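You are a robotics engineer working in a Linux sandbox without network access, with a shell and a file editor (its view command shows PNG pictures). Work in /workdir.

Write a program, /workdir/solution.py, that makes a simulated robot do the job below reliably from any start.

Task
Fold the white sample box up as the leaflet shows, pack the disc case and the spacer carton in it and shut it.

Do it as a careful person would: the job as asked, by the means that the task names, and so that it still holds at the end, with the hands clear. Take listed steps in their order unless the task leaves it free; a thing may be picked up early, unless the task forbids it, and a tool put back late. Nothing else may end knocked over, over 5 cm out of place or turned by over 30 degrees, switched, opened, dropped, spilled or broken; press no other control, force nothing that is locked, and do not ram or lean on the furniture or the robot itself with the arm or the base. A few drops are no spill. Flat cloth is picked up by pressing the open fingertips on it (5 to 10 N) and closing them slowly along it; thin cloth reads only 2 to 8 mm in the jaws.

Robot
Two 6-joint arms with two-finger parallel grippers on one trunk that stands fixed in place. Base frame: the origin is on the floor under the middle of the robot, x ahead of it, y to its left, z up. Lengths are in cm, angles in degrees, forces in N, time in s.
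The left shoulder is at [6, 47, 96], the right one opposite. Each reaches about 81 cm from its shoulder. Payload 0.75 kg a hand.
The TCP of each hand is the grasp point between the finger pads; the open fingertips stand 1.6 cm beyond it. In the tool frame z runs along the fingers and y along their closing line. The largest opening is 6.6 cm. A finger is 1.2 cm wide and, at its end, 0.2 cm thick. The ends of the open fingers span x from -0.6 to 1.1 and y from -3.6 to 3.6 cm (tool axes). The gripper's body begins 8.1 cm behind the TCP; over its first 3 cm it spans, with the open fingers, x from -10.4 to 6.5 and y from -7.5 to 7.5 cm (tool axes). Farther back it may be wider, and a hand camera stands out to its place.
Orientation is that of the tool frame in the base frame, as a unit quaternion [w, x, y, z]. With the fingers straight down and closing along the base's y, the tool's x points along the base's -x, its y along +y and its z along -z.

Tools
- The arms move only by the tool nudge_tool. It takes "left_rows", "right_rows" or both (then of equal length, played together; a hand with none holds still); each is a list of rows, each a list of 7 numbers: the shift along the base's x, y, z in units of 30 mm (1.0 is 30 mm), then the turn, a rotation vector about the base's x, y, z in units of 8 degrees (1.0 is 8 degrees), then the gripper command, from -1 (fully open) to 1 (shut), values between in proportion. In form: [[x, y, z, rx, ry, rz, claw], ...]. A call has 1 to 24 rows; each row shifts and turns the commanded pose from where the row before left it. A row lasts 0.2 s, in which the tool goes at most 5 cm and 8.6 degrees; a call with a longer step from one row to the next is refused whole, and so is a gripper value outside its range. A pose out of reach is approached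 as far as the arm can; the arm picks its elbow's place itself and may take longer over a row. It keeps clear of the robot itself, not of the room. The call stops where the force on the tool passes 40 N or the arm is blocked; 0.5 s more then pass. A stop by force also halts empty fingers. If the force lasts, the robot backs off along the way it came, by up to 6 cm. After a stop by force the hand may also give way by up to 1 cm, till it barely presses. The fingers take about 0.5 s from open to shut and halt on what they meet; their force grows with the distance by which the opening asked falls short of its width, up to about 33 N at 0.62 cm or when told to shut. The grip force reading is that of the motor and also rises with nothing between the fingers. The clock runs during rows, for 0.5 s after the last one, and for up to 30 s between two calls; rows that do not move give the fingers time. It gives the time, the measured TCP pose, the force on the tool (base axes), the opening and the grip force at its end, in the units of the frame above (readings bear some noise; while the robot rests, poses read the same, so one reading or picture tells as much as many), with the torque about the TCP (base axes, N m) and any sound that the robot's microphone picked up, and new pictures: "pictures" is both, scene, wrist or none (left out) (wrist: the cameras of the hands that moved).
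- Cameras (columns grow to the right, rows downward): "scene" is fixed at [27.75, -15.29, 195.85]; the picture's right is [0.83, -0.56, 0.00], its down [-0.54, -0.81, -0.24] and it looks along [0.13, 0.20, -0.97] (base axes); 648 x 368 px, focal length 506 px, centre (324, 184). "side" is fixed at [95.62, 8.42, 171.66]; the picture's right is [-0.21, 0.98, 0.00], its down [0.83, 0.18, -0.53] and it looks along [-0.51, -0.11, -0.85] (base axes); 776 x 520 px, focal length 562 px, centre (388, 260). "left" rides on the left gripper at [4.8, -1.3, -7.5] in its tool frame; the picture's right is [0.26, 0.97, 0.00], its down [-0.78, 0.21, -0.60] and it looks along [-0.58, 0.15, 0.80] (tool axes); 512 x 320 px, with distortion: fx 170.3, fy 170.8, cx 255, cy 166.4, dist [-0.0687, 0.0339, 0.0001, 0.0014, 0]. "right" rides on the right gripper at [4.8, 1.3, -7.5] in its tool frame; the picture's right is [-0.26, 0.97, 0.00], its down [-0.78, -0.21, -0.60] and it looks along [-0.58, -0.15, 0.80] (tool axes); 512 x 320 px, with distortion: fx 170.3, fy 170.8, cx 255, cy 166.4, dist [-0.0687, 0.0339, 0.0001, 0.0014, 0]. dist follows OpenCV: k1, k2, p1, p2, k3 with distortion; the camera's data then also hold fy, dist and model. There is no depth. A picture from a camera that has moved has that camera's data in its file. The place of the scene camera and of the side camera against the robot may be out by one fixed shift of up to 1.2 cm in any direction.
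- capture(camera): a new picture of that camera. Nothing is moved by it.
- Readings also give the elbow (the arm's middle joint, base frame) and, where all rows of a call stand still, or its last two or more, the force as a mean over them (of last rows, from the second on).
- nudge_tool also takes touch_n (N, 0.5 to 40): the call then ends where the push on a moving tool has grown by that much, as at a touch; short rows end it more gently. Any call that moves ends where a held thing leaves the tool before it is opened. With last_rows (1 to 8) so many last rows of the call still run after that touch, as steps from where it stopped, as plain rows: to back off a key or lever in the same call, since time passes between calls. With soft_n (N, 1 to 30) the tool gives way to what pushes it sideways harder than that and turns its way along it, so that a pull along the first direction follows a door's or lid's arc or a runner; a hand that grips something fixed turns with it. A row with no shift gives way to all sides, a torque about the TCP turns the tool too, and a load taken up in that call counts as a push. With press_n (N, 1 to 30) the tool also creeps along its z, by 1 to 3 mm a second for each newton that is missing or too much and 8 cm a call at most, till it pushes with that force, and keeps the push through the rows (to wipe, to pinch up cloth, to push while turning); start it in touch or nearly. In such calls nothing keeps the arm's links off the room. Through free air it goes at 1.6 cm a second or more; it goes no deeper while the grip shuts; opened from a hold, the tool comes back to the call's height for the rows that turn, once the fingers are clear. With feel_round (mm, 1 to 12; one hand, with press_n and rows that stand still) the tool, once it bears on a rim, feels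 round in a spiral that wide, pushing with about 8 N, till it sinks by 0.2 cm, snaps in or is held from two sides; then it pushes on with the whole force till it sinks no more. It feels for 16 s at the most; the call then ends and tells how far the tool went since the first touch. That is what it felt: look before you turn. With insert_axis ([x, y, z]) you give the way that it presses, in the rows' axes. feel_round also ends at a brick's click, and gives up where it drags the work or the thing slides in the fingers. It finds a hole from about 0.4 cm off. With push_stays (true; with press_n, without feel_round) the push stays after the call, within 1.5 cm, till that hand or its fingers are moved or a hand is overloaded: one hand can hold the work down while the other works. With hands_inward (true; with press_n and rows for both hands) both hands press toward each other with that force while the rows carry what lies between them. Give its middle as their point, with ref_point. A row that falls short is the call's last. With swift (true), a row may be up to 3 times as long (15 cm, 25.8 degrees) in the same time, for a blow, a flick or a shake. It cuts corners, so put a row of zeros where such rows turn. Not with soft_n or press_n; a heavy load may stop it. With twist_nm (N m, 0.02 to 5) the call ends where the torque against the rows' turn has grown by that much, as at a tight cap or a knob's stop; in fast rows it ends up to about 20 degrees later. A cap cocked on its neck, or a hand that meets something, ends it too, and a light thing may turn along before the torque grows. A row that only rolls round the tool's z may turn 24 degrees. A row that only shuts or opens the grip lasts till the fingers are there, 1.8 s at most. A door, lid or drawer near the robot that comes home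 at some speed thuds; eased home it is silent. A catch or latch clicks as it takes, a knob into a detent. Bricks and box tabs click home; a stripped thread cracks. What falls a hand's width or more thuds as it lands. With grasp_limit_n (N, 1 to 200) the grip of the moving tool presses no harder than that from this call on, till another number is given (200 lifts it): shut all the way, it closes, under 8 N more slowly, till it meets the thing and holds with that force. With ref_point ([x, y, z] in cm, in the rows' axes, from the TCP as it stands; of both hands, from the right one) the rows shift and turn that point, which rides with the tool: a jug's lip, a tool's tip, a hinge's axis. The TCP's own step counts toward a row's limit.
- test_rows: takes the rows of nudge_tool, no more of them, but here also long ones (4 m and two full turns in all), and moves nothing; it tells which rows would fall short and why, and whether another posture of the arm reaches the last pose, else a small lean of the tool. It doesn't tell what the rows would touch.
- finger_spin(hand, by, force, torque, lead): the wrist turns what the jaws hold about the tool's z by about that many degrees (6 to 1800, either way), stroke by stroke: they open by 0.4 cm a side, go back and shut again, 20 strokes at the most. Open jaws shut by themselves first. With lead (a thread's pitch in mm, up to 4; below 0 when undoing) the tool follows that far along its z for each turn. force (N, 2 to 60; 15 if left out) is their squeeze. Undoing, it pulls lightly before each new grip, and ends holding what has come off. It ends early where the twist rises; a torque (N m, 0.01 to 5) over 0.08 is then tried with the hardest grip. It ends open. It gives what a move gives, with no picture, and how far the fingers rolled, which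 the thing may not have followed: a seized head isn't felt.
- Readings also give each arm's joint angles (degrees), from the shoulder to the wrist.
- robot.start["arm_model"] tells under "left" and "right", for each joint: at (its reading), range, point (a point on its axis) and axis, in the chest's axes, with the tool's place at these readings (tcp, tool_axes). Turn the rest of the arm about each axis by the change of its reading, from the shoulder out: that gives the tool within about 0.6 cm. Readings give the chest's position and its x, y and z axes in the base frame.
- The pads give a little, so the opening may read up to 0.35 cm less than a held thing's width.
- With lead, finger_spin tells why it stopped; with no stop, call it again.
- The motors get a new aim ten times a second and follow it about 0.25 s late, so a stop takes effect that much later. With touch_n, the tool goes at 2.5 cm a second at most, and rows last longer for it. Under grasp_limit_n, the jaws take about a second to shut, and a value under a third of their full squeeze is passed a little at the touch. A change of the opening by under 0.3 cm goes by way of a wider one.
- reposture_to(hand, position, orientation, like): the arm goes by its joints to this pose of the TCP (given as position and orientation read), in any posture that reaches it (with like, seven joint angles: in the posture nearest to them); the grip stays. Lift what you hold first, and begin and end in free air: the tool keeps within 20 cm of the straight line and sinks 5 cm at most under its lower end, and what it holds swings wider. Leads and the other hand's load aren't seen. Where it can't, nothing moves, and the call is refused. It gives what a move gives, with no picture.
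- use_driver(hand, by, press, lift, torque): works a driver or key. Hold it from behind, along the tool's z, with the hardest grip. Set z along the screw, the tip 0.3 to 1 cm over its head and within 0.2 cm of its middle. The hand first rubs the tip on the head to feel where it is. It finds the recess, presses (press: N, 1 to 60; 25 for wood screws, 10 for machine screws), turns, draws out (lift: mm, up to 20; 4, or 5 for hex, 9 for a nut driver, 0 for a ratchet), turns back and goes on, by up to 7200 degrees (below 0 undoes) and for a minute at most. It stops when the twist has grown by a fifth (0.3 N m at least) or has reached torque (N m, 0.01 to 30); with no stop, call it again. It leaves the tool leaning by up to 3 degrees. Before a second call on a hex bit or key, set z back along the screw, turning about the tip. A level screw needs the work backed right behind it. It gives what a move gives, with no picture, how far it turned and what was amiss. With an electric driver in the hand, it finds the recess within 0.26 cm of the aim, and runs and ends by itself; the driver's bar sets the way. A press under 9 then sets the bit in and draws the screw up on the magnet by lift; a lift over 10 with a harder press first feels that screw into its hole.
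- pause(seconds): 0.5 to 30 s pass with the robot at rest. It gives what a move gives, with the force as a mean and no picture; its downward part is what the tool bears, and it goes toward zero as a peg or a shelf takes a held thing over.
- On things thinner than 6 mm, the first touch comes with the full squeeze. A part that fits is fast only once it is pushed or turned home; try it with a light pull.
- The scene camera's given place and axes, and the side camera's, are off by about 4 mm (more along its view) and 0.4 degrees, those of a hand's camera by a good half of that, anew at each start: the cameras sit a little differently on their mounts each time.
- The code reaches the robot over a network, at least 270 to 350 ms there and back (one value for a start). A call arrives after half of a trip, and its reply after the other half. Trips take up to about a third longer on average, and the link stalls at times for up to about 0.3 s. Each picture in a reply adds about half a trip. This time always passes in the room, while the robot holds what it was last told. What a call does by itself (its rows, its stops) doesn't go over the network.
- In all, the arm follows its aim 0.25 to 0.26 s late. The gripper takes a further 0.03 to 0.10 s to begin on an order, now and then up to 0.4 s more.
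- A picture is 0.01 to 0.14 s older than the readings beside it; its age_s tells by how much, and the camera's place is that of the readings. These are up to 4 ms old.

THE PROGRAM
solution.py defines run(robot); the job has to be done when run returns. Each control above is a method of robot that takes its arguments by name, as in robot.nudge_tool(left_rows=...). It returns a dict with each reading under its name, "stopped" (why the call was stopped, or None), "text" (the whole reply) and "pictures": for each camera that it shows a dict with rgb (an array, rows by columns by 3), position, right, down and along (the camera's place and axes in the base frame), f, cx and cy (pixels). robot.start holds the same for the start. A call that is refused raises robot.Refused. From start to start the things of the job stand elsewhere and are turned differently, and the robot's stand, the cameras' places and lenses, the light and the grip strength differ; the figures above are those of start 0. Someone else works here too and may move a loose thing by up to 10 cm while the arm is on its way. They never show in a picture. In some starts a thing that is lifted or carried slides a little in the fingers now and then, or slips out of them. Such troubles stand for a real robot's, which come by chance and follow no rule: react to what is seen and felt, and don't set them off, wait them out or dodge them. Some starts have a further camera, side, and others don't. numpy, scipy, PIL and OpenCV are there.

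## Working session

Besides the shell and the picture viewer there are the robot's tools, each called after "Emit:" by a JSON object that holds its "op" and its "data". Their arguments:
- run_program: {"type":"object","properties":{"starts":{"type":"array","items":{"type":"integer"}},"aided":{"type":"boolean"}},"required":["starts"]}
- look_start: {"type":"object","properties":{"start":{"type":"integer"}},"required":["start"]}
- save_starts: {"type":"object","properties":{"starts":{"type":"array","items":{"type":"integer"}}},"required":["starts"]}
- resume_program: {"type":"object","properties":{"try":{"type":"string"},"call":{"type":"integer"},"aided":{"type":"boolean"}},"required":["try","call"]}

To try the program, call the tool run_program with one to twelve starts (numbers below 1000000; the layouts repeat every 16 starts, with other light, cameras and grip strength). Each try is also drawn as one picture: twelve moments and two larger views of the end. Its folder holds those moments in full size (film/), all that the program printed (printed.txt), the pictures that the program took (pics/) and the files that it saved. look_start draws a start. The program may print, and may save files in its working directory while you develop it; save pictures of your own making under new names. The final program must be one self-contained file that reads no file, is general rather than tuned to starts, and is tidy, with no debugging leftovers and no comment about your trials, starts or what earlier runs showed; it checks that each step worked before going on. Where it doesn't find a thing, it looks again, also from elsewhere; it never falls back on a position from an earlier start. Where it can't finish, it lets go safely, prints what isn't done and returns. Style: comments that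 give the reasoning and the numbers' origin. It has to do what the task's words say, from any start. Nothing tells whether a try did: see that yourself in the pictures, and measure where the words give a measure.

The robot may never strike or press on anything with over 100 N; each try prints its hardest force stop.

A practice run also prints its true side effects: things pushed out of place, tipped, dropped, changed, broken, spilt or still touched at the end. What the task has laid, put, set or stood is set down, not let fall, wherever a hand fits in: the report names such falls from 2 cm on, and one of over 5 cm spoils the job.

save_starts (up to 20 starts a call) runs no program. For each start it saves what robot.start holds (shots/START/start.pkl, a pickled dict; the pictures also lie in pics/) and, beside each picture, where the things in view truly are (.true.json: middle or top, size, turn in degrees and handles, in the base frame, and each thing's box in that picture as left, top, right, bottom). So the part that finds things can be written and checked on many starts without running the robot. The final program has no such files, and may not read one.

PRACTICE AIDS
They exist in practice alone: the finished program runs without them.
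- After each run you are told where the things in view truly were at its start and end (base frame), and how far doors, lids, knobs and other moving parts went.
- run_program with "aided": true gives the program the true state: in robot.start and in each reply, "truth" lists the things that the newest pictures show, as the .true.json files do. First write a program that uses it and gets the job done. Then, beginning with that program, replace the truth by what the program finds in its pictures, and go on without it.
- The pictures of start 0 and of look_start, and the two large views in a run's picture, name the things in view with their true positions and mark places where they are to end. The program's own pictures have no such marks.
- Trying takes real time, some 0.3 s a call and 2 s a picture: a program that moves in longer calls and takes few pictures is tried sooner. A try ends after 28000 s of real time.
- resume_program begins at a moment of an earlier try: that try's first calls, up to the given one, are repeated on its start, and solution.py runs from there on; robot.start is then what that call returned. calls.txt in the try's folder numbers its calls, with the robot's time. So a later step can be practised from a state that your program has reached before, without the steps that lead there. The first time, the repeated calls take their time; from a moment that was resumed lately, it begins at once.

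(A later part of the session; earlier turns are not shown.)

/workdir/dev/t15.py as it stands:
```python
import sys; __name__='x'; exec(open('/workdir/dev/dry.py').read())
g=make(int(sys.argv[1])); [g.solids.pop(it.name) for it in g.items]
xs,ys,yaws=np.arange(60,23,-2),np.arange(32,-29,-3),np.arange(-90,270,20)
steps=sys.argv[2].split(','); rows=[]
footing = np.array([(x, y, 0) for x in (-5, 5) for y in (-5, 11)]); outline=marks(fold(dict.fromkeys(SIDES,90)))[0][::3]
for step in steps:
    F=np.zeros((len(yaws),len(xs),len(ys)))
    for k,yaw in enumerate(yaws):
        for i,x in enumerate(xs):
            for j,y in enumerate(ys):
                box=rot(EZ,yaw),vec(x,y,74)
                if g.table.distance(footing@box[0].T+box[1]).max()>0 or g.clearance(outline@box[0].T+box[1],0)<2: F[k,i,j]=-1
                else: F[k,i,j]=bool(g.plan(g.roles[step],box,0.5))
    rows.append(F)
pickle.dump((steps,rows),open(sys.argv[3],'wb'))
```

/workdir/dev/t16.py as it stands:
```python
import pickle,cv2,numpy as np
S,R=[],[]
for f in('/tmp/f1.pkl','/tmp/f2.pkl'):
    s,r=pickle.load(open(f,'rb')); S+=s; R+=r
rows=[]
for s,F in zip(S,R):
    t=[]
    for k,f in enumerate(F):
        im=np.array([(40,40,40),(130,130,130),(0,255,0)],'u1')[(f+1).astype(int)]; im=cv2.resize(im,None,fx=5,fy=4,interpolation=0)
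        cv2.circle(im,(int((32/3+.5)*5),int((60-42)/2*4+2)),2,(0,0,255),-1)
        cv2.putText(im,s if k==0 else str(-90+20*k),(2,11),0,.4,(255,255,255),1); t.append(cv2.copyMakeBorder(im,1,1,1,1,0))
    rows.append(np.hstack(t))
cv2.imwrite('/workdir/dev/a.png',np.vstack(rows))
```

Emit:
{"op": "run_program", "data": {"starts": [8,0], "aided": true}}

```text
start 8: the program ran to its end; ended at 194 s after 78 calls; force stops 0; side effects: none; picture: runs/059_start8/film.png
truly, at the start (base frame, cm): white sample box middle [49.0, 3.7, 74.1], turned 5.0 degrees; disc case middle [37.5, -34.0, 75.1], turned 33.0 degrees; white sample box inside top [49.0, 3.8, 74.3], turned 5.0 degrees; spacer carton middle [51.9, -29.3, 75.1], turned 118.0 degrees; white sample box inner wall middle [50.5, -13.7, 74.1], turned to -0.0 degrees (shut 90.0, open 0.0); white sample box wall top middle [50.2, -10.9, 74.1], turned to -0.0 degrees (shut 90.0, open 0.0); white sample box left side middle [37.3, 2.7, 74.1], turned to 0.0 degrees (shut 90.0, open 0.0); white sample box left front ear middle [38.3, -9.0, 74.1], turned to -0.0 degrees (shut 90.0, open 0.0); white sample box left back ear middle [36.4, 14.3, 74.1], turned to 0.0 degrees (shut 90.0, open 0.0); white sample box front wall middle [50.0, -8.0, 74.1], turned to -0.0 degrees (shut 90.0, open 0.0); white sample box right front ear middle [61.7, -7.0, 74.1], turned to -0.0 degrees (shut 90.0, open 0.0); white sample box left lid wing middle [36.4, 26.0, 74.1], turned to 0.0 degrees (shut 90.0, open 0.0); white sample box back wall middle [48.0, 15.4, 74.1], turned to -0.0 degrees (shut 90.0, open 0.0); white sample box lid middle [47.1, 26.5, 74.1], turned to 0.0 degrees (shut 90.0, open 0.0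)
truly, at the end (base frame, cm): white sample box middle [48.2, 2.7, 74.1], turned 4.0 degrees; disc case middle [37.5, -34.0, 75.1], turned 33.0 degrees; white sample box inside top [48.2, 2.9, 74.3], turned 4.0 degrees; spacer carton middle [49.6, -30.6, 75.1], turned 103.0 degrees; white sample box inner wall middle [49.4, -14.7, 74.2], turned to -0.0 degrees (shut 90.0, open 0.0); white sample box wall top middle [49.2, -11.9, 74.2], turned to -0.0 degrees (shut 90.0, open 0.0); white sample box front wall middle [49.0, -9.0, 74.2], turned to 0.0 degrees (shut 90.0, open 0.0); white sample box left front ear middle [37.4, -9.8, 74.2], turned to 0.0 degrees (shut 90.0, open 0.0); white sample box right front ear middle [60.7, -8.2, 74.2], turned to 0.0 degrees (shut 90.0, open 0.0); white sample box left side middle [36.5, 1.9, 74.2], turned to 0.0 degrees (shut 90.0, open 0.0); white sample box left lid wing middle [35.9, 25.2, 74.2], turned to 0.0 degrees (shut 90.0, open 0.0); white sample box right side middle [59.9, 3.5, 74.2], turned to 0.0 degrees (shut 90.0, open 0.0); white sample box lid flap middle [45.9, 36.3, 74.1], turned to 0.0 degrees (shut 90.0, open 0.0); white sample box lid middle [46.6, 25.6, 74.2], turned to -0.0 degrees (shut 90.0, open 0.0); white sample box left back ear middle [35.7, 13.5, 74.2], turned to 0.0 degrees (shut 90.0, open 0.0); leaflet middle [80.5, 0.2, 87.3], turned -103.0 degrees
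truly, parts that move: white sample box inner wall turns from 90 (shut) to 0 (open) degrees: -0 at the start, -0 to -0 on the way, -0 at the end; white sample box wall top turns from 90 (shut) to 0 (open) degrees: -0 at the start, -0 to -0 on the way, -0 at the end; white sample box left side turns from 90 (shut) to 0 (open) degrees: 0 at the start, 0 to 0 on the way, 0 at the end; white sample box left front ear turns from 90 (shut) to 0 (open) degrees: -0 at the start, -0 to -0 on the way, 0 at the end; white sample box left back ear turns from 90 (shut) to 0 (open) degrees: 0 at the start, 0 to 0 on the way, 0 at the end; white sample box front wall turns from 90 (shut) to 0 (open) degrees: -0 at the start, -0 to -0 on the way, 0 at the end; white sample box right front ear turns from 90 (shut) to 0 (open) degrees: -0 at the start, -0 to -0 on the way, 0 at the end; white sample box left lid wing turns from 90 (shut) to 0 (open) degrees: 0 at the start, 0 to 0 on the way, 0 at the end
box [0.21 0.11] 73.90 -0.1 leaflet 2.0 [-0.5  -0.45] -0 [-0.25  1.25  0.05] [-0.15  0.55  0.  ] ['leaflet', 'wall 4', 'wall 5', 'disc case', 'spacer carton'] [-0.55 -0.13  0.35  1.09 -0.39  0.68] [-1.
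STATE cal call 42
box 4 hand [-2.23 -2.63  0.03] thing [-0.4 -0.6  0. ] F [4.7 5.8 4. ] [-2.7 -4.5  1.4]
box 9 hand [-2.13 -2.41 -0.05] thing [-0.4 -0.5  0. ] F [2.  1.3 7.1] [ 0.8 -0.4  8.8]
spacer carton 4 hand [-2.76 -0.99 -0.02] thing [-0.8 -0.4  0.4] F [-2.3 -1.6  9.2] [-0.1  0.4  3.4]
spacer carton 9 hand [-2.94 -1.13  0.04] thing [-1.7 -1.   0. ] F [-2.  -0.6 12.3] [ 3.1  0.  10.8]

start 0: the program ran to its end; ended at 151 s after 59 calls; force stops 0; side effects: none; picture: runs/059_start0/film.png
truly, at the start (base frame, cm): white sample box middle [33.7, 9.0, 74.1], turned 36.0 degrees; disc case middle [61.1, -11.1, 75.1], turned -116.0 degrees; white sample box inside top [33.6, 9.1, 74.3], turned 36.0 degrees; spacer carton middle [65.5, 12.3, 75.1], turned -20.0 degrees; white sample box right back ear middle [36.2, 25.3, 74.1], turned to 0.0 degrees (shut 90.0, open 0.0); white sample box right side middle [43.1, 15.9, 74.1], turned to 0.0 degrees (shut 90.0, open 0.0); white sample box back wall middle [26.7, 18.4, 74.1], turned to -0.0 degrees (shut 90.0, open 0.0); white sample box right lid wing middle [28.5, 34.0, 74.1], turned to 0.0 degrees (shut 90.0, open 0.0); white sample box lid middle [20.1, 27.5, 74.1], turned to 0.0 degrees (shut 90.0, open 0.0); white sample box right front ear middle [50.1, 6.4, 74.1], turned to -0.0 degrees (shut 90.0, open 0.0); white sample box left back ear middle [17.3, 11.5, 74.1], turned to 0.0 degrees (shut 90.0, open 0.0); white sample box front wall middle [40.6, -0.5, 74.1], turned to -0.0 degrees (shut 90.0, open 0.0); white sample box left side middle [24.2, 2.0, 74.1], turned to 0.0 degrees (shut 90.0, open 0.0); leaflet middle [51.7, 46.5, 87.3], turned -38.0 degrees; white sample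 box wall top middle [42.3, -2.8, 74.1], turned to -0.0 degrees (shut 90.0, open 0.0); white sample box left lid wing middle [11.3, 21.4, 74.1], turned to 0.0 degrees (shut 90.0, open 0.0)
truly, at the end (base frame, cm): white sample box middle [32.0, 5.5, 74.1], turned 34.0 degrees; disc case middle [61.1, -11.1, 75.1], turned -116.0 degrees; white sample box inside top [31.9, 5.6, 74.3], turned 34.0 degrees; spacer carton middle [65.5, 12.3, 75.1], turned -20.0 degrees; white sample box left side middle [22.3, -1.1, 74.2], turned to 0.1 degrees (shut 90.0, open 0.0); white sample box back wall middle [25.4, 15.2, 74.2], turned to 0.0 degrees (shut 90.0, open 0.0); white sample box front wall middle [38.5, -4.2, 74.2], turned to 0.0 degrees (shut 90.0, open 0.0); white sample box right side middle [41.7, 12.0, 74.2], turned to 0.2 degrees (shut 90.0, open 0.0); white sample box wall top middle [40.2, -6.6, 74.2], turned to 0.0 degrees (shut 90.0, open 0.0); white sample box left back ear middle [15.7, 8.6, 74.2], turned to 0.1 degrees (shut 90.0, open 0.0); white sample box left front ear middle [28.9, -10.8, 74.2], turned to 0.0 degrees (shut 90.0, open 0.0); white sample box right back ear middle [35.1, 21.7, 74.2], turned to 0.1 degrees (shut 90.0, open 0.0); white sample box right front ear middle [48.3, 2.3, 74.2], turned to 0.0 degrees (shut 90.0, open 0.0); white sample box inner wall middle [41.7, -9.0, 74.2], turned to -0.0 degrees (shut 90.0, open 0.0); white sample box lid middle [19.1, 24.5, 74.2], turned to -0.0 degrees (shut 90.0, open 0.0); white sample box left lid wing middle [10.1, 18.8, 74.2], turned to 0.1 degrees (shut 90.0, open 0.0)
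truly, parts that move: white sample box right back ear turns from 90 (shut) to 0 (open) degrees: 0 at the start, 0 to 0.1 on the way, 0.1 at the end; white sample box right side turns from 90 (shut) to 0 (open) degrees: 0 at the start, 0 to 0.2 on the way, 0.2 at the end; white sample box back wall turns from 90 (shut) to 0 (open) degrees: -0 at the start, -0 to -0 on the way, 0 at the end; white sample box right lid wing turns from 90 (shut) to 0 (open) degrees: 0 at the start, 0 to 0 on the way, 0 at the end; white sample box lid turns from 90 (shut) to 0 (open) degrees: 0 at the start, 0 to 0 on the way, -0 at the end; white sample box right front ear turns from 90 (shut) to 0 (open) degrees: -0 at the start, -0 to -0 on the way, 0 at the end; white sample box left back ear turns from 90 (shut) to 0 (open) degrees: 0 at the start, 0 to 0.1 on the way, 0.1 at the end; white sample box front wall turns from 90 (shut) to 0 (open) degrees: -0 at the start, -0 to -0 on the way, 0 at the end
   look#40 scene 0.99 340 [34.05  8.6  74.08] 36.2
box [ 0.35 -0.4 ] 74.08 0.2 leaflet 1.8 [ 1.05 -1.5 ] -0 [ 0.02 -0.65  0.05] [ 0.5  -0.55  0.  ] ['leaflet', 'wall 10', 'disc case', 'spacer carton'] [-1.31 -0.28 -0.16  3.69 -0.39 -4.51] [-0.81  0.15
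STATE cal call 40
box 4 hand [-1.48 -2.87 -0.01] thing [-0.7 -1.4  0. ] F [0.6 1.8 2.4] [-0.6 -2.1  3.2]
box 9 hand [-1.5 -3.   0. ] thing [-1.  -2.1  0. ] F [ 1.3  1.7 11.4] [0.9 1.  7.6]
FAILED a pose is out of the right arm's reach
```

```bash
cd /workdir; ls -dt runs/* | head -2; for d in $(ls -dt runs/* | head -2); do cat $d/out.txt | cut -c1-250; ls -l --time-style=full-iso $d/v* | awk '{print $7}' | sort | sed -n '1p;$p'; done
```

```text
runs/059_start8
runs/059_start0
   look#11 l 1.01 283 moved [0.35 0.91 0.04]
   look#14 l 1.01 125 moved [-0.77  0.2  -0.12]
   look#17 l 1.02 196 moved [ 0.17 -0.04  0.  ]
   look#19 l 1.00 258 moved [-0.14  0.18 -0.06]
   look#22 l 0.94 136 moved [-0.12 -0.1  -0.01]
   look#26 r 0.91 114 moved [ 0.29 -0.15  0.48]
   look#29 r 0.99 256 moved [-0.34  0.23  0.17]
   look#31 r 0.97 161 moved [-0.05 -0.07 -0.06]
   look#35 r 0.99 183 moved [-0.02 -0.11  0.06]
   look#39 r 0.91 198 moved [-0.02  0.08 -0.04]
   look#42 scene 1.00 388 [49.21  3.81 73.9 ] 4.9
box [0.21 0.11] 73.90 -0.1 leaflet 2.0 [-0.5  -0.45] -0 [-0.25  1.25  0.05] [-0.15  0.55  0.  ] ['leaflet', 'wall 4', 'wall 5', 'disc case', 'spacer carton'] [-0.55 -0.13  0.35  1.09 -0.39  0.68] [-1.37 -0.33  0.13  3.73  0.18 -0.55]
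STATE cal call 42
box 4 hand [-2.23 -2.63  0.03] thing [-0.4 -0.6  0. ] F [4.7 5.8 4. ] [-2.7 -4.5  1.4]
box 9 hand [-2.13 -2.41 -0.05] thing [-0.4 -0.5  0. ] F [2.  1.3 7.1] [ 0.8 -0.4  8.8]
spacer carton 4 hand [-2.76 -0.99 -0.02] thing [-0.8 -0.4  0.4] F [-2.3 -1.6  9.2] [-0.1  0.4  3.4]
spacer carton 9 hand [-2.94 -1.13  0.04] thing [-1.7 -1.   0. ] F [-2.  -0.6 12.3] [ 3.1  0.  10.8]
04:44:22.557372588
04:45:04.467226273
   look#11 l 1.00 265 moved [0.82 0.46 0.01]
   look#14 l 1.01 279 moved [-0.2   0.43  0.13]
   look#18 l 0.97 178 moved [-0.1   0.11 -0.02]
   look#21 l 1.07 131 moved [-0.01  0.03 -0.06]
   look#23 l 1.00 117 moved [0.08 0.05 0.03]
   look#26 r 0.93 74 moved [-0.08 -0.35  0.3 ]
   look#30 r 1.00 282 moved [-0.27 -0.33 -0.45]
   look#32 r 0.98 174 moved [ 0.15 -0.09  0.03]
   look#36 r 0.96 155 moved [-0.05  0.12  0.02]
   look#38 r 0.94 106 moved [ 0.08 -0.07  0.  ]
   look#40 scene 0.99 340 [34.05  8.6  74.08] 36.2
box [ 0.35 -0.4 ] 74.08 0.2 leaflet 1.8 [ 1.05 -1.5 ] -0 [ 0.02 -0.65  0.05] [ 0.5  -0.55  0.  ] ['leaflet', 'wall 10', 'disc case', 'spacer carton'] [-1.31 -0.28 -0.16  3.69 -0.39 -4.51] [-0.81  0.15 -0.24 -0.04  0.9  -0.81]
STATE cal call 40
box 4 hand [-1.48 -2.87 -0.01] thing [-0.7 -1.4  0. ] F [0.6 1.8 2.4] [-0.6 -2.1  3.2]
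box 9 hand [-1.5 -3.   0. ] thing [-1.  -2.1  0. ] F [ 1.3  1.7 11.4] [0.9 1.  7.6]
FAILED a pose is out of the right arm's reach
04:44:21.001941295
04:45:00.408101919
```

```bash
cd /workdir; sed -i 's/np.arange(-90,270,20)/np.arange(-4,60,7)/; s/np.arange(60,23,-2),np.arange(32,-29,-3)/np.arange(54,23,-1),np.arange(24,-13,-1.5)/; s/for x in (-5, 5) for y in (-5, 11)/for x in (-4, 4) for y in (0, 12)/' dev/t15.py
(python dev/t15.py 0 'left back ear,right back ear,left front ear,right front ear,inner' /tmp/f1.pkl & python dev/t15.py 0 'raise,front,left wing,back,lid' /tmp/f2.pkl; wait)
sed -i 's/fx=5,fy=4/fx=6,fy=4/; s/(int((32\/3+.5)\*5),int((60-42)\/2\*4+2))/(int((24\/1.5+.5)*6),int((54-42)*4+2))/; s/str(-90+20\*k)/str(-4+7*k)/' dev/t16.py; python dev/t16.py
```

```text
(no output)
```

View /workdir/dev/a.png

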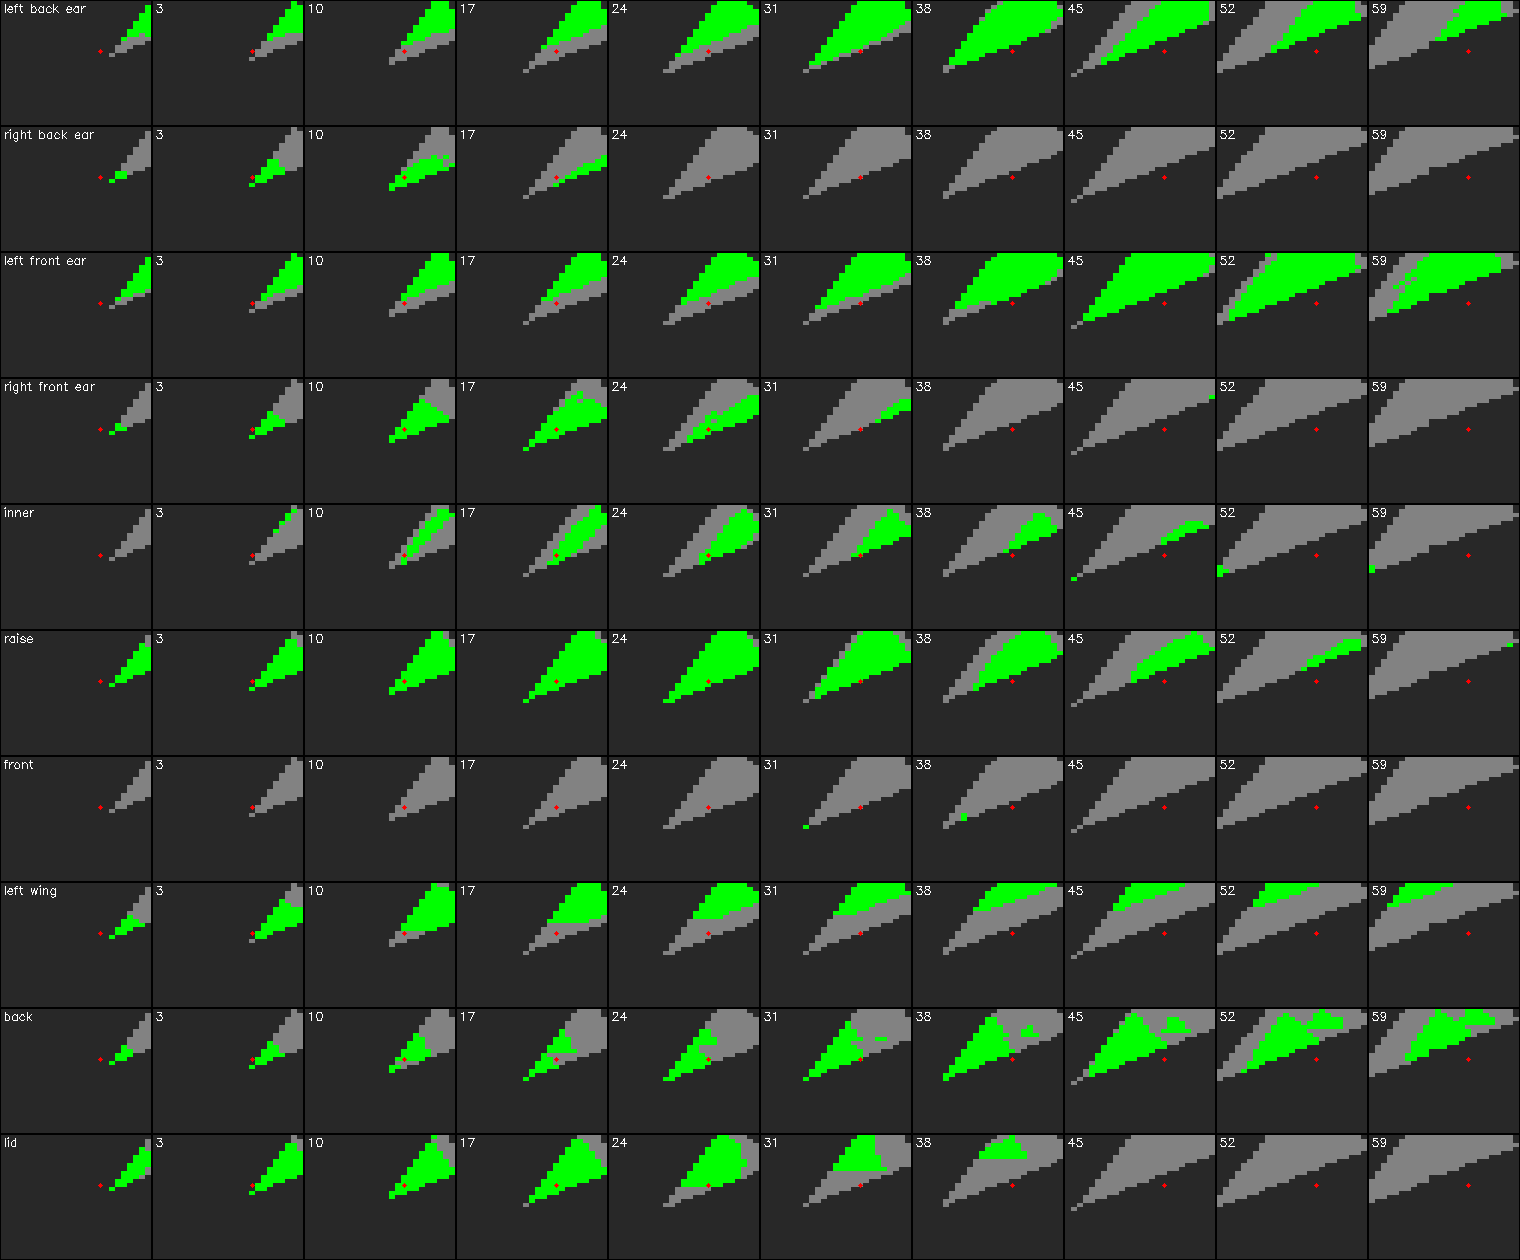

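```bash
cd /workdir; wc -l src/*.py dev/*.py; cat src/a_base.py src/b_arm.py src/c_box.py
```

```text
    62 src/a_base.py
   148 src/b_arm.py
   127 src/c_box.py
   326 src/d_vision.py
   106 src/e_rig.py
   192 src/f_plan.py
   263 src/g_ways.py
   284 src/h_find.py
   375 src/i_fold.py
   117 src/j_pack.py
    57 dev/ba.py
    39 dev/common.py
    77 dev/devlib.py
    28 dev/dry.py
    16 dev/e.py
    37 dev/fake.py
    23 dev/fit.py
    22 dev/fit2.py
    13 dev/fit3.py
    11 dev/fit4.py
    21 dev/geom.py
    18 dev/head.py
    22 dev/kin.py
    74 dev/lib0.py
    12 dev/mont.py
    28 dev/probe.py
    61 dev/ratchet.py
    12 dev/rect.py
    17 dev/rect2.py
    34 dev/rock.py
    20 dev/t1.py
    17 dev/t10.py
     7 dev/t11.py
    13 dev/t12.py
    11 dev/t13.py
    17 dev/t14.py
    15 dev/t15.py
    13 dev/t16.py
    11 dev/t17.py
    50 dev/t2.py
     6 dev/t3.py
    15 dev/t4.py
    19 dev/t5.py
    63 dev/t6.py
     9 dev/t7.py
    15 dev/t8.py
    10 dev/t9.py
    15 dev/tips.py
    68 dev/vis0.py
  3016 total
"""Folds the white sample box, packs the disc case and the spacer carton, and shuts the lid.

Units are cm, N and degrees, except for joint angles and filter states (radians).
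"""
import re
from contextlib import suppress

import cv2
import numpy as np
from scipy.ndimage import binary_dilation, binary_erosion, gaussian_filter1d, map_coordinates
from scipy.spatial.distance import cdist
from scipy.spatial.transform import Rotation

EX, EY, EZ = np.eye(3)
HANDS = ("left", "right")


class Failed(Exception):
    """A step that could not be done; its text is printed at the end."""


class Stopped(Failed):
    """The robot ended a move by itself."""


def vec(*values):
    return np.array(values, float)


def unit(v):
    v = np.asarray(v, float)
    return v / np.linalg.norm(v)


def turn(rotvec):
    """Rotation matrix of a rotation vector in radians."""
    return cv2.Rodrigues(np.asarray(rotvec, float))[0]


def rot(axis, degrees):
    return turn(unit(axis) * np.radians(degrees))


def rotvec(matrix):
    return Rotation.from_matrix(matrix).as_rotvec()


def cross(a, b):
    """Like np.cross for arrays of 3-vectors, but several times faster on small ones."""
    return a[..., [1, 2, 0]] * b[..., [2, 0, 1]] - a[..., [2, 0, 1]] * b[..., [1, 2, 0]]


def frame(z, y):
    """Tool axes with the fingers along z and their closing line as near to y as may be."""
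    z = unit(z)
    y = unit(np.asarray(y, float) - z * np.dot(y, z))
    return np.array([cross(y, z), y, z]).T


def wrap(degrees):
    return (degrees + 180) % 360 - 180


# ---------------------------------------------------------------- the arms

JOINTS = [0, 1, 3, 4, 5, 6]     # the third of the seven readings belongs to no joint
TIP = vec(0.37, 0, 1.6)         # midway between the fingertips, from the TCP; x as the pictures show it
OPEN = 6.6
# Joint stiffness in N cm per radian, measured as motor torque over (aim - reading).
STIFFNESS = vec(8600, 26500, 22700, 2000, 10000, 1000)


class Arm:
    """Kinematics of one arm, and the aim that its motors were last given.

    A pose is that of the point midway between the fingertips. With all readings at zero the arm
    points straight up, and its joints turn about z, y, y, z, y, z.
    """

    def __init__(self, name, start):
        model = start["arm_model"][name]
        home, axes, points = (np.array(model[k], float)[JOINTS] for k in ("at", "axis", "point"))
        self.name = name
        self.sense = np.sign(axes[0, 2])            # the left arm is the mirror image of the right
        self.shoulder = points[1] + start["chest position"]
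        self.upper = (points[2] - points[1]) @ rot(EZ, self.sense * home[0]) @ rot(EY, home[1]) * [1, 0, 1]
        self.forearm = np.linalg.norm(points[4] - points[2])
        self.hand = TIP + EZ * np.linalg.norm(model["tcp"] - points[4])
        self.limits = np.radians(model["range"])[JOINTS]
        self.error = np.zeros(6)     # true joint angles minus read ones, as the cameras tell
        self.trim = np.zeros((2, 6))  # what the feed-forward has missed, going down and going up
        self.heading = np.zeros(6)   # per joint, -1..1: the side on which friction is being met
        self.came = np.zeros(6)      # the heading with which the last move ended
        self.opening = OPEN          # as asked
        self.held = np.zeros((0, 3))  # points on what it carries, in the tool's axes
        self.load = np.zeros(3)      # force that the hand is asked to exert
        self.read(start)
        self.sure = False            # whether the motors are known to have that aim
        self.stay()

    def stay(self):
        """Makes the arm's present readings its goal."""
        self.goal, self.load, self.heading = self.q.copy(), np.zeros(3), np.zeros(6)
        self.aim = self.aim_for(self.goal, self.load)

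    def links(self, q):
        """Pose, and the direction of and a point on each joint's axis, for one posture or many."""
        up = self.sense * EZ
        R, p = np.eye(3), self.shoulder
        axes, points = np.empty((2, *q.shape, 3))
        for i, (axis, link) in enumerate(((up, 0 * EZ), (EY, self.upper), (EY, EZ * self.forearm), (up, 0 * EZ),
                                          (EY, 0 * EZ), (up, self.hand))):
            axes[..., i, :], points[..., i, :] = R @ axis, p
            K, angle = cross(np.eye(3), axis), q[..., i, None, None]
            R = R @ (np.eye(3) + np.sin(angle) * K + (1 - np.cos(angle)) * (K @ K))
            p = p + R @ link
        return p, R, axes, points

    def fk(self, q):
        p, R, axes, points = self.links(q)
        return p, R, np.vstack([cross(axes, p - points).T, axes.T])

    def ik(self, p, R):
        """Joint angles for one pose or an array of them, elbow up and wrist pitched forward.

        Also the elbow's place, and by how much the arm could reach farther (below 0: too far).
        """
        x, y, z = np.moveaxis(p - R @ self.hand - self.shoulder, -1, 0)
        out, upper, slant = np.hypot(x, y), np.linalg.norm(self.upper), np.arctan2(self.upper[0], self.upper[2])
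        cosine = np.clip((out ** 2 + z ** 2 - upper ** 2 - self.forearm ** 2) / (2 * upper * self.forearm), -1, 1)
        waist, bend = np.arctan2(y, x), np.arccos(cosine)
        lift = np.arctan2(out, z) - np.arctan2(self.forearm * np.sin(bend), upper + self.forearm * cosine)

        def heading(pitch):
            return np.stack([np.cos(waist) * np.sin(pitch), np.sin(waist) * np.sin(pitch), np.cos(pitch)], -1)

        ahead, under = heading(lift + bend), heading(lift + bend + np.pi / 2)
        M = np.stack([under, cross(ahead, under), ahead], -2) @ R
        roll, spin = np.arctan2(M[..., 1, 2], M[..., 0, 2]), np.arctan2(M[..., 2, 1], -M[..., 2, 0])
        q = np.stack([waist * self.sense, lift - slant, bend + slant, roll * self.sense,
                      np.arccos(np.clip(M[..., 2, 2], -1, 1)), spin * self.sense], -1)
        return q, self.shoulder + upper * heading(lift), upper + self.forearm - np.hypot(out, z)

    def read(self, reply):
        """The joint readings are rounded to 0.1 degree (1 mm); the pose readings are finer."""
        w, x, y, z = reply[self.name + "_orientation"]
        R = Rotation.from_quat([x, y, z, w]).as_matrix()
        p = np.array(reply[self.name + "_position"]) + R @ TIP
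        q = np.radians(reply[self.name + "_joint angles"])[JOINTS]
        p1, R1, J = self.fk(q)
        weight = vec(1, 1, 1, 10, 10, 10)
        J = J * weight[:, None]
        self.q = q + np.linalg.solve(J.T @ J + np.eye(6), J.T @ (np.r_[p - p1, rotvec(R @ R1.T)] * weight))
        self.gap = reply[self.name + "_opening"]
        self.force = np.array(reply[self.name + "_force"], float)

    def pose(self):
        """Where the fingertips truly are, as far as is known."""
        return self.fk(self.q + self.error)[:2]

    def target(self):
        return self.fk(self.goal + self.error)[:2]

    def slack(self, q):
        """Sag and friction of each joint, as the angle by which the aim has to lead.

        Fitted to free moves; the shoulder's share grows with the lever of the hand's weight.
        """
        p, R, axes, points = self.links(q)
        lever = cross(axes[1], p - 13.6 * R[:, 2] - points[1])[2] / 50
        sag = vec(0, 0.47 + 1.73 * lever, -0.35, 0, 0, 0)
        friction = vec(0.12, 0.17 + 0.76 * abs(lever), 0.5, 0.25, 0.3, 0.25)
        return np.radians(sag), np.radians(friction)

    @staticmethod
    def sides(heading):
        return np.array([1 - heading, 1 + heading]) / 2

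    def aim_for(self, q, load):
        sag, friction = self.slack(q)
        push = self.fk(q)[2][:3].T @ load / STIFFNESS
        return self.fk(q + sag + friction * self.heading + push + (self.trim * self.sides(self.heading)).sum(0))[:2]

    def learn(self):
        """After a move in free air: adjusts the feed-forward by what the arm has missed."""
        miss = self.goal - self.q
        self.trim = np.clip(self.trim + 0.7 * miss * self.sides(self.came) * np.abs(self.came), -0.02, 0.02)

    def lead_to(self, q, opening, load):
        """The aim (place, axes, opening) that brings the arm to rest at the readings q."""
        self.heading = np.clip(self.heading + (q - self.goal) / np.radians(0.08), -1, 1)
        self.goal, self.opening, self.load = q, opening, load
        return (*self.aim_for(q, load), opening)

    def lead_to_rest(self):
        """A joint whose aim stays at the edge of its friction creeps on by 1 mm a second. So
        the aim waits one row for the arm to arrive and then returns to the middle."""
        wait = self.lead_to(self.goal, self.opening, self.load)
        self.came, self.heading = self.heading, np.zeros(6)
        return [wait, self.lead_to(self.goal, self.opening, self.load)]


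def rows_between(before, aim):
    """The rows (mostly one) that lead from one aim to the next."""
    (p0, R0), (p1, R1, opening) = before[:2], aim
    shift = (p1 - R1 @ TIP) - (p0 - R0 @ TIP)
    spin = np.degrees(rotvec(R1 @ R0.T))
    n = int(max(np.linalg.norm(shift) / 4.9, np.linalg.norm(spin) / 8.5)) + 1
    claw = float(np.clip(1 - 2 * opening / OPEN, -1, 1))
    return [[*map(float, shift / 3 / n), *map(float, spin / 8 / n), claw]] * n

# ---------------------------------------------------------------- the box

CARD = 0.3      # thickness of the board; every hinge lies in its middle
TABLE = 74.0


def make_panels():
    """The blank lying flat: name -> (parent, point on the hinge, outward direction, outline).

    The box frame has its origin on the table under the floor's middle, y toward the lid and x
    toward the right side. The sizes were measured in close pictures of the blank.
    """
    def both(half):
        return half + [(-x, y) for x, y in half[::-1]]

    panels = {
        "floor": (None, (0, 0), (0, 0), both([(9.15, -9.15), (9.15, 9.15)])),
        "front": ("floor", (0, -9.15), (0, -1), both([(9.25, -14.24), (9.25, -9.15)])),
        "top": ("front", (0, -14.24), (0, -1), both([(8.89, -14.93), (8.89, -14.24)])),
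        "inner": ("top", (0, -14.93), (0, -1), both([(3.2, -19.87), (3.2, -20.16), (6.85, -20.16), (6.85, -19.87),
                                                     (8.61, -19.87), (8.89, -14.93)])),
        "back": ("floor", (0, 9.15), (0, 1), both([(9.2, 9.15), (9.2, 14.27)])),
        "lid": ("back", (0, 14.27), (0, 1), both([(8.68, 14.27), (8.68, 31.52)])),
        "tuck": ("lid", (0, 31.52), (0, 1), both([(8.24, 31.52), (7.05, 35.83)])),
    }
    for name, s in (("right", 1), ("left", -1)):
        def mirrored(outline, t=1):
            return [(s * x, t * y) for x, y in outline][::s * t]

        panels[name + " side"] = ("floor", (s * 9.15, 0), (s, 0),
                                  mirrored([(9.15, -8.8), (14.26, -8.8), (14.26, 8.8), (9.15, 8.8)]))
        for end, t, tip in (("front", -1, 14.83), ("back", 1, 14.67)):
            panels[f"{name} {end} ear"] = (name + " side", (s * 11.7, t * 8.8), (0, t), mirrored(
                [(9.5, 8.8), (14.07, 8.8), (14.07, tip - 2), (13.07, tip), (9.5, tip)], t))
        panels[name + " wing"] = ("lid", (s * 8.68, 23), (s, 0), mirrored(
            [(8.68, 14.8), (9.94, 15.22), (11.12, 16.33), (12.07, 17.75), (13.0, 19.59), (13.0, 29.21), (8.68, 30.93)]))
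    return {name: (parent, vec(*hinge, CARD / 2), vec(*out, 0), np.array(outline, float))
            for name, (parent, hinge, out, outline) in panels.items()}


PANELS = make_panels()
NAMES = list(PANELS)
HINGES = NAMES[1:]


def fold(angles):
    """For each panel, the rotation and shift from flat coordinates to the box frame."""
    placed = {"floor": (np.eye(3), np.zeros(3))}
    for name in HINGES:
        parent, hinge, out, _ = PANELS[name]
        R0, t0 = placed[parent]
        R = R0 @ rot(cross(out, EZ), angles.get(name, 0))
        placed[name] = R, R0 @ hinge + t0 - R @ hinge
    return placed


def chain(name):
    """The hinges between a panel and the floor."""
    return [] if name == "floor" else [name] + chain(PANELS[name][0])


def make_marks(spacing=0.45):
    """Points along what a picture shows of the box: the cut edges, and dark lines on the inner
    face. Each has its panel, its place on the flat blank, its normal, and for a line the hinge
    that has to lie flat for it to show (floor: none)."""
    lines = []
    for name, (parent, hinge, out, outline) in PANELS.items():
        joints = [PANELS[n] for n in HINGES if n == name or PANELS[n][0] == name]
        for a, b in zip(outline, np.roll(outline, -1, 0)):
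            creased = [max(abs((e - at[:2]) @ way[:2]) for e in (a, b)) < 0.02 for _, at, way, _ in joints]
            if not any(creased):
                lines.append((name, a, b, None))
            elif name not in ("top", "inner") and abs((a - hinge[:2]) @ out[:2]) < 0.02 and parent:
                lines.append((name, a + 0.05 * (b - a), b + 0.05 * (a - b), name))
    lines += [("floor", vec(s * 3.4, -8.5), vec(s * 6.7, -8.5), "floor") for s in (1, -1)]     # the slots
    rows = []
    for name, a, b, crease in lines:
        length = np.linalg.norm(b - a)
        n = int(length / spacing / (2 if crease in HINGES else 1)) * (length > 1.2)
        rows += [(NAMES.index(name), NAMES.index(crease) if crease else -1, *(a + (b - a) * (k + 0.5) / n), CARD / 2,
                  (b - a)[1] / length, (a - b)[0] / length, 0) for k in range(n)]
    rows = np.array(rows)
    return rows[:, 0].astype(int), rows[:, 1].astype(int), rows[:, 2:5], rows[:, 5:8]


MARK_PANEL, MARK_CREASE, MARK_POINT, MARK_NORMAL = make_marks()


def marks(placed):
    """Where the marks are when the panels are so placed, and the axes of each mark's panel."""
    R, t = (np.array([placed[name][i] for name in NAMES])[MARK_PANEL] for i in (0, 1))
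    return np.einsum("nij,nj->ni", R, MARK_POINT) + t, R


def standing(angles):
    """Points on the edges that stand clear of the table and all over the lid, in the box frame."""
    placed = fold(angles)
    R, t = placed["lid"]
    points = np.vstack([marks(placed)[0], np.mgrid[-7:8:2, 16:31:2, 0:1].reshape(3, -1).T @ R.T + t])
    return points[points[:, 2] > 1]


def inside(outline, xy):
    """Which of the points lie in the polygon."""
    a, b = outline, np.roll(outline, -1, 0)
    x, y = xy[:, :1], xy[:, 1:2]
    spans = (a[:, 1] > y) != (b[:, 1] > y)
    at = a[:, 0] + (y - a[:, 1]) * (b[:, 0] - a[:, 0]) / (b[:, 1] - a[:, 1] + 1e-12)
    return (spans & (x < at)).sum(1) % 2 == 1


def first_hit(placed, eye, points):
    """For rays from eye through points: the nearest panel met (-1: none) and how far along."""
    hit, reach = np.full(len(points), -1), np.full(len(points), np.inf)
    for index, name in enumerate(NAMES):
        R, t = placed[name]
        e, d = (eye - t) @ R, (points - eye) @ R
        outline = PANELS[name][3]
        for face in (0, CARD):
            s = (face - e[2]) / (d[:, 2] + 1e-12)
            xy = e[:2] + s[:, None] * d[:, :2]
            near = np.flatnonzero((s > 0) & (s < reach) & (xy > outline.min(0)).all(1) & (xy < outline.max(0)).all(1))
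            near = near[inside(outline, xy[near])]
            hit[near], reach[near] = index, s[near]
    return hit, reach
```

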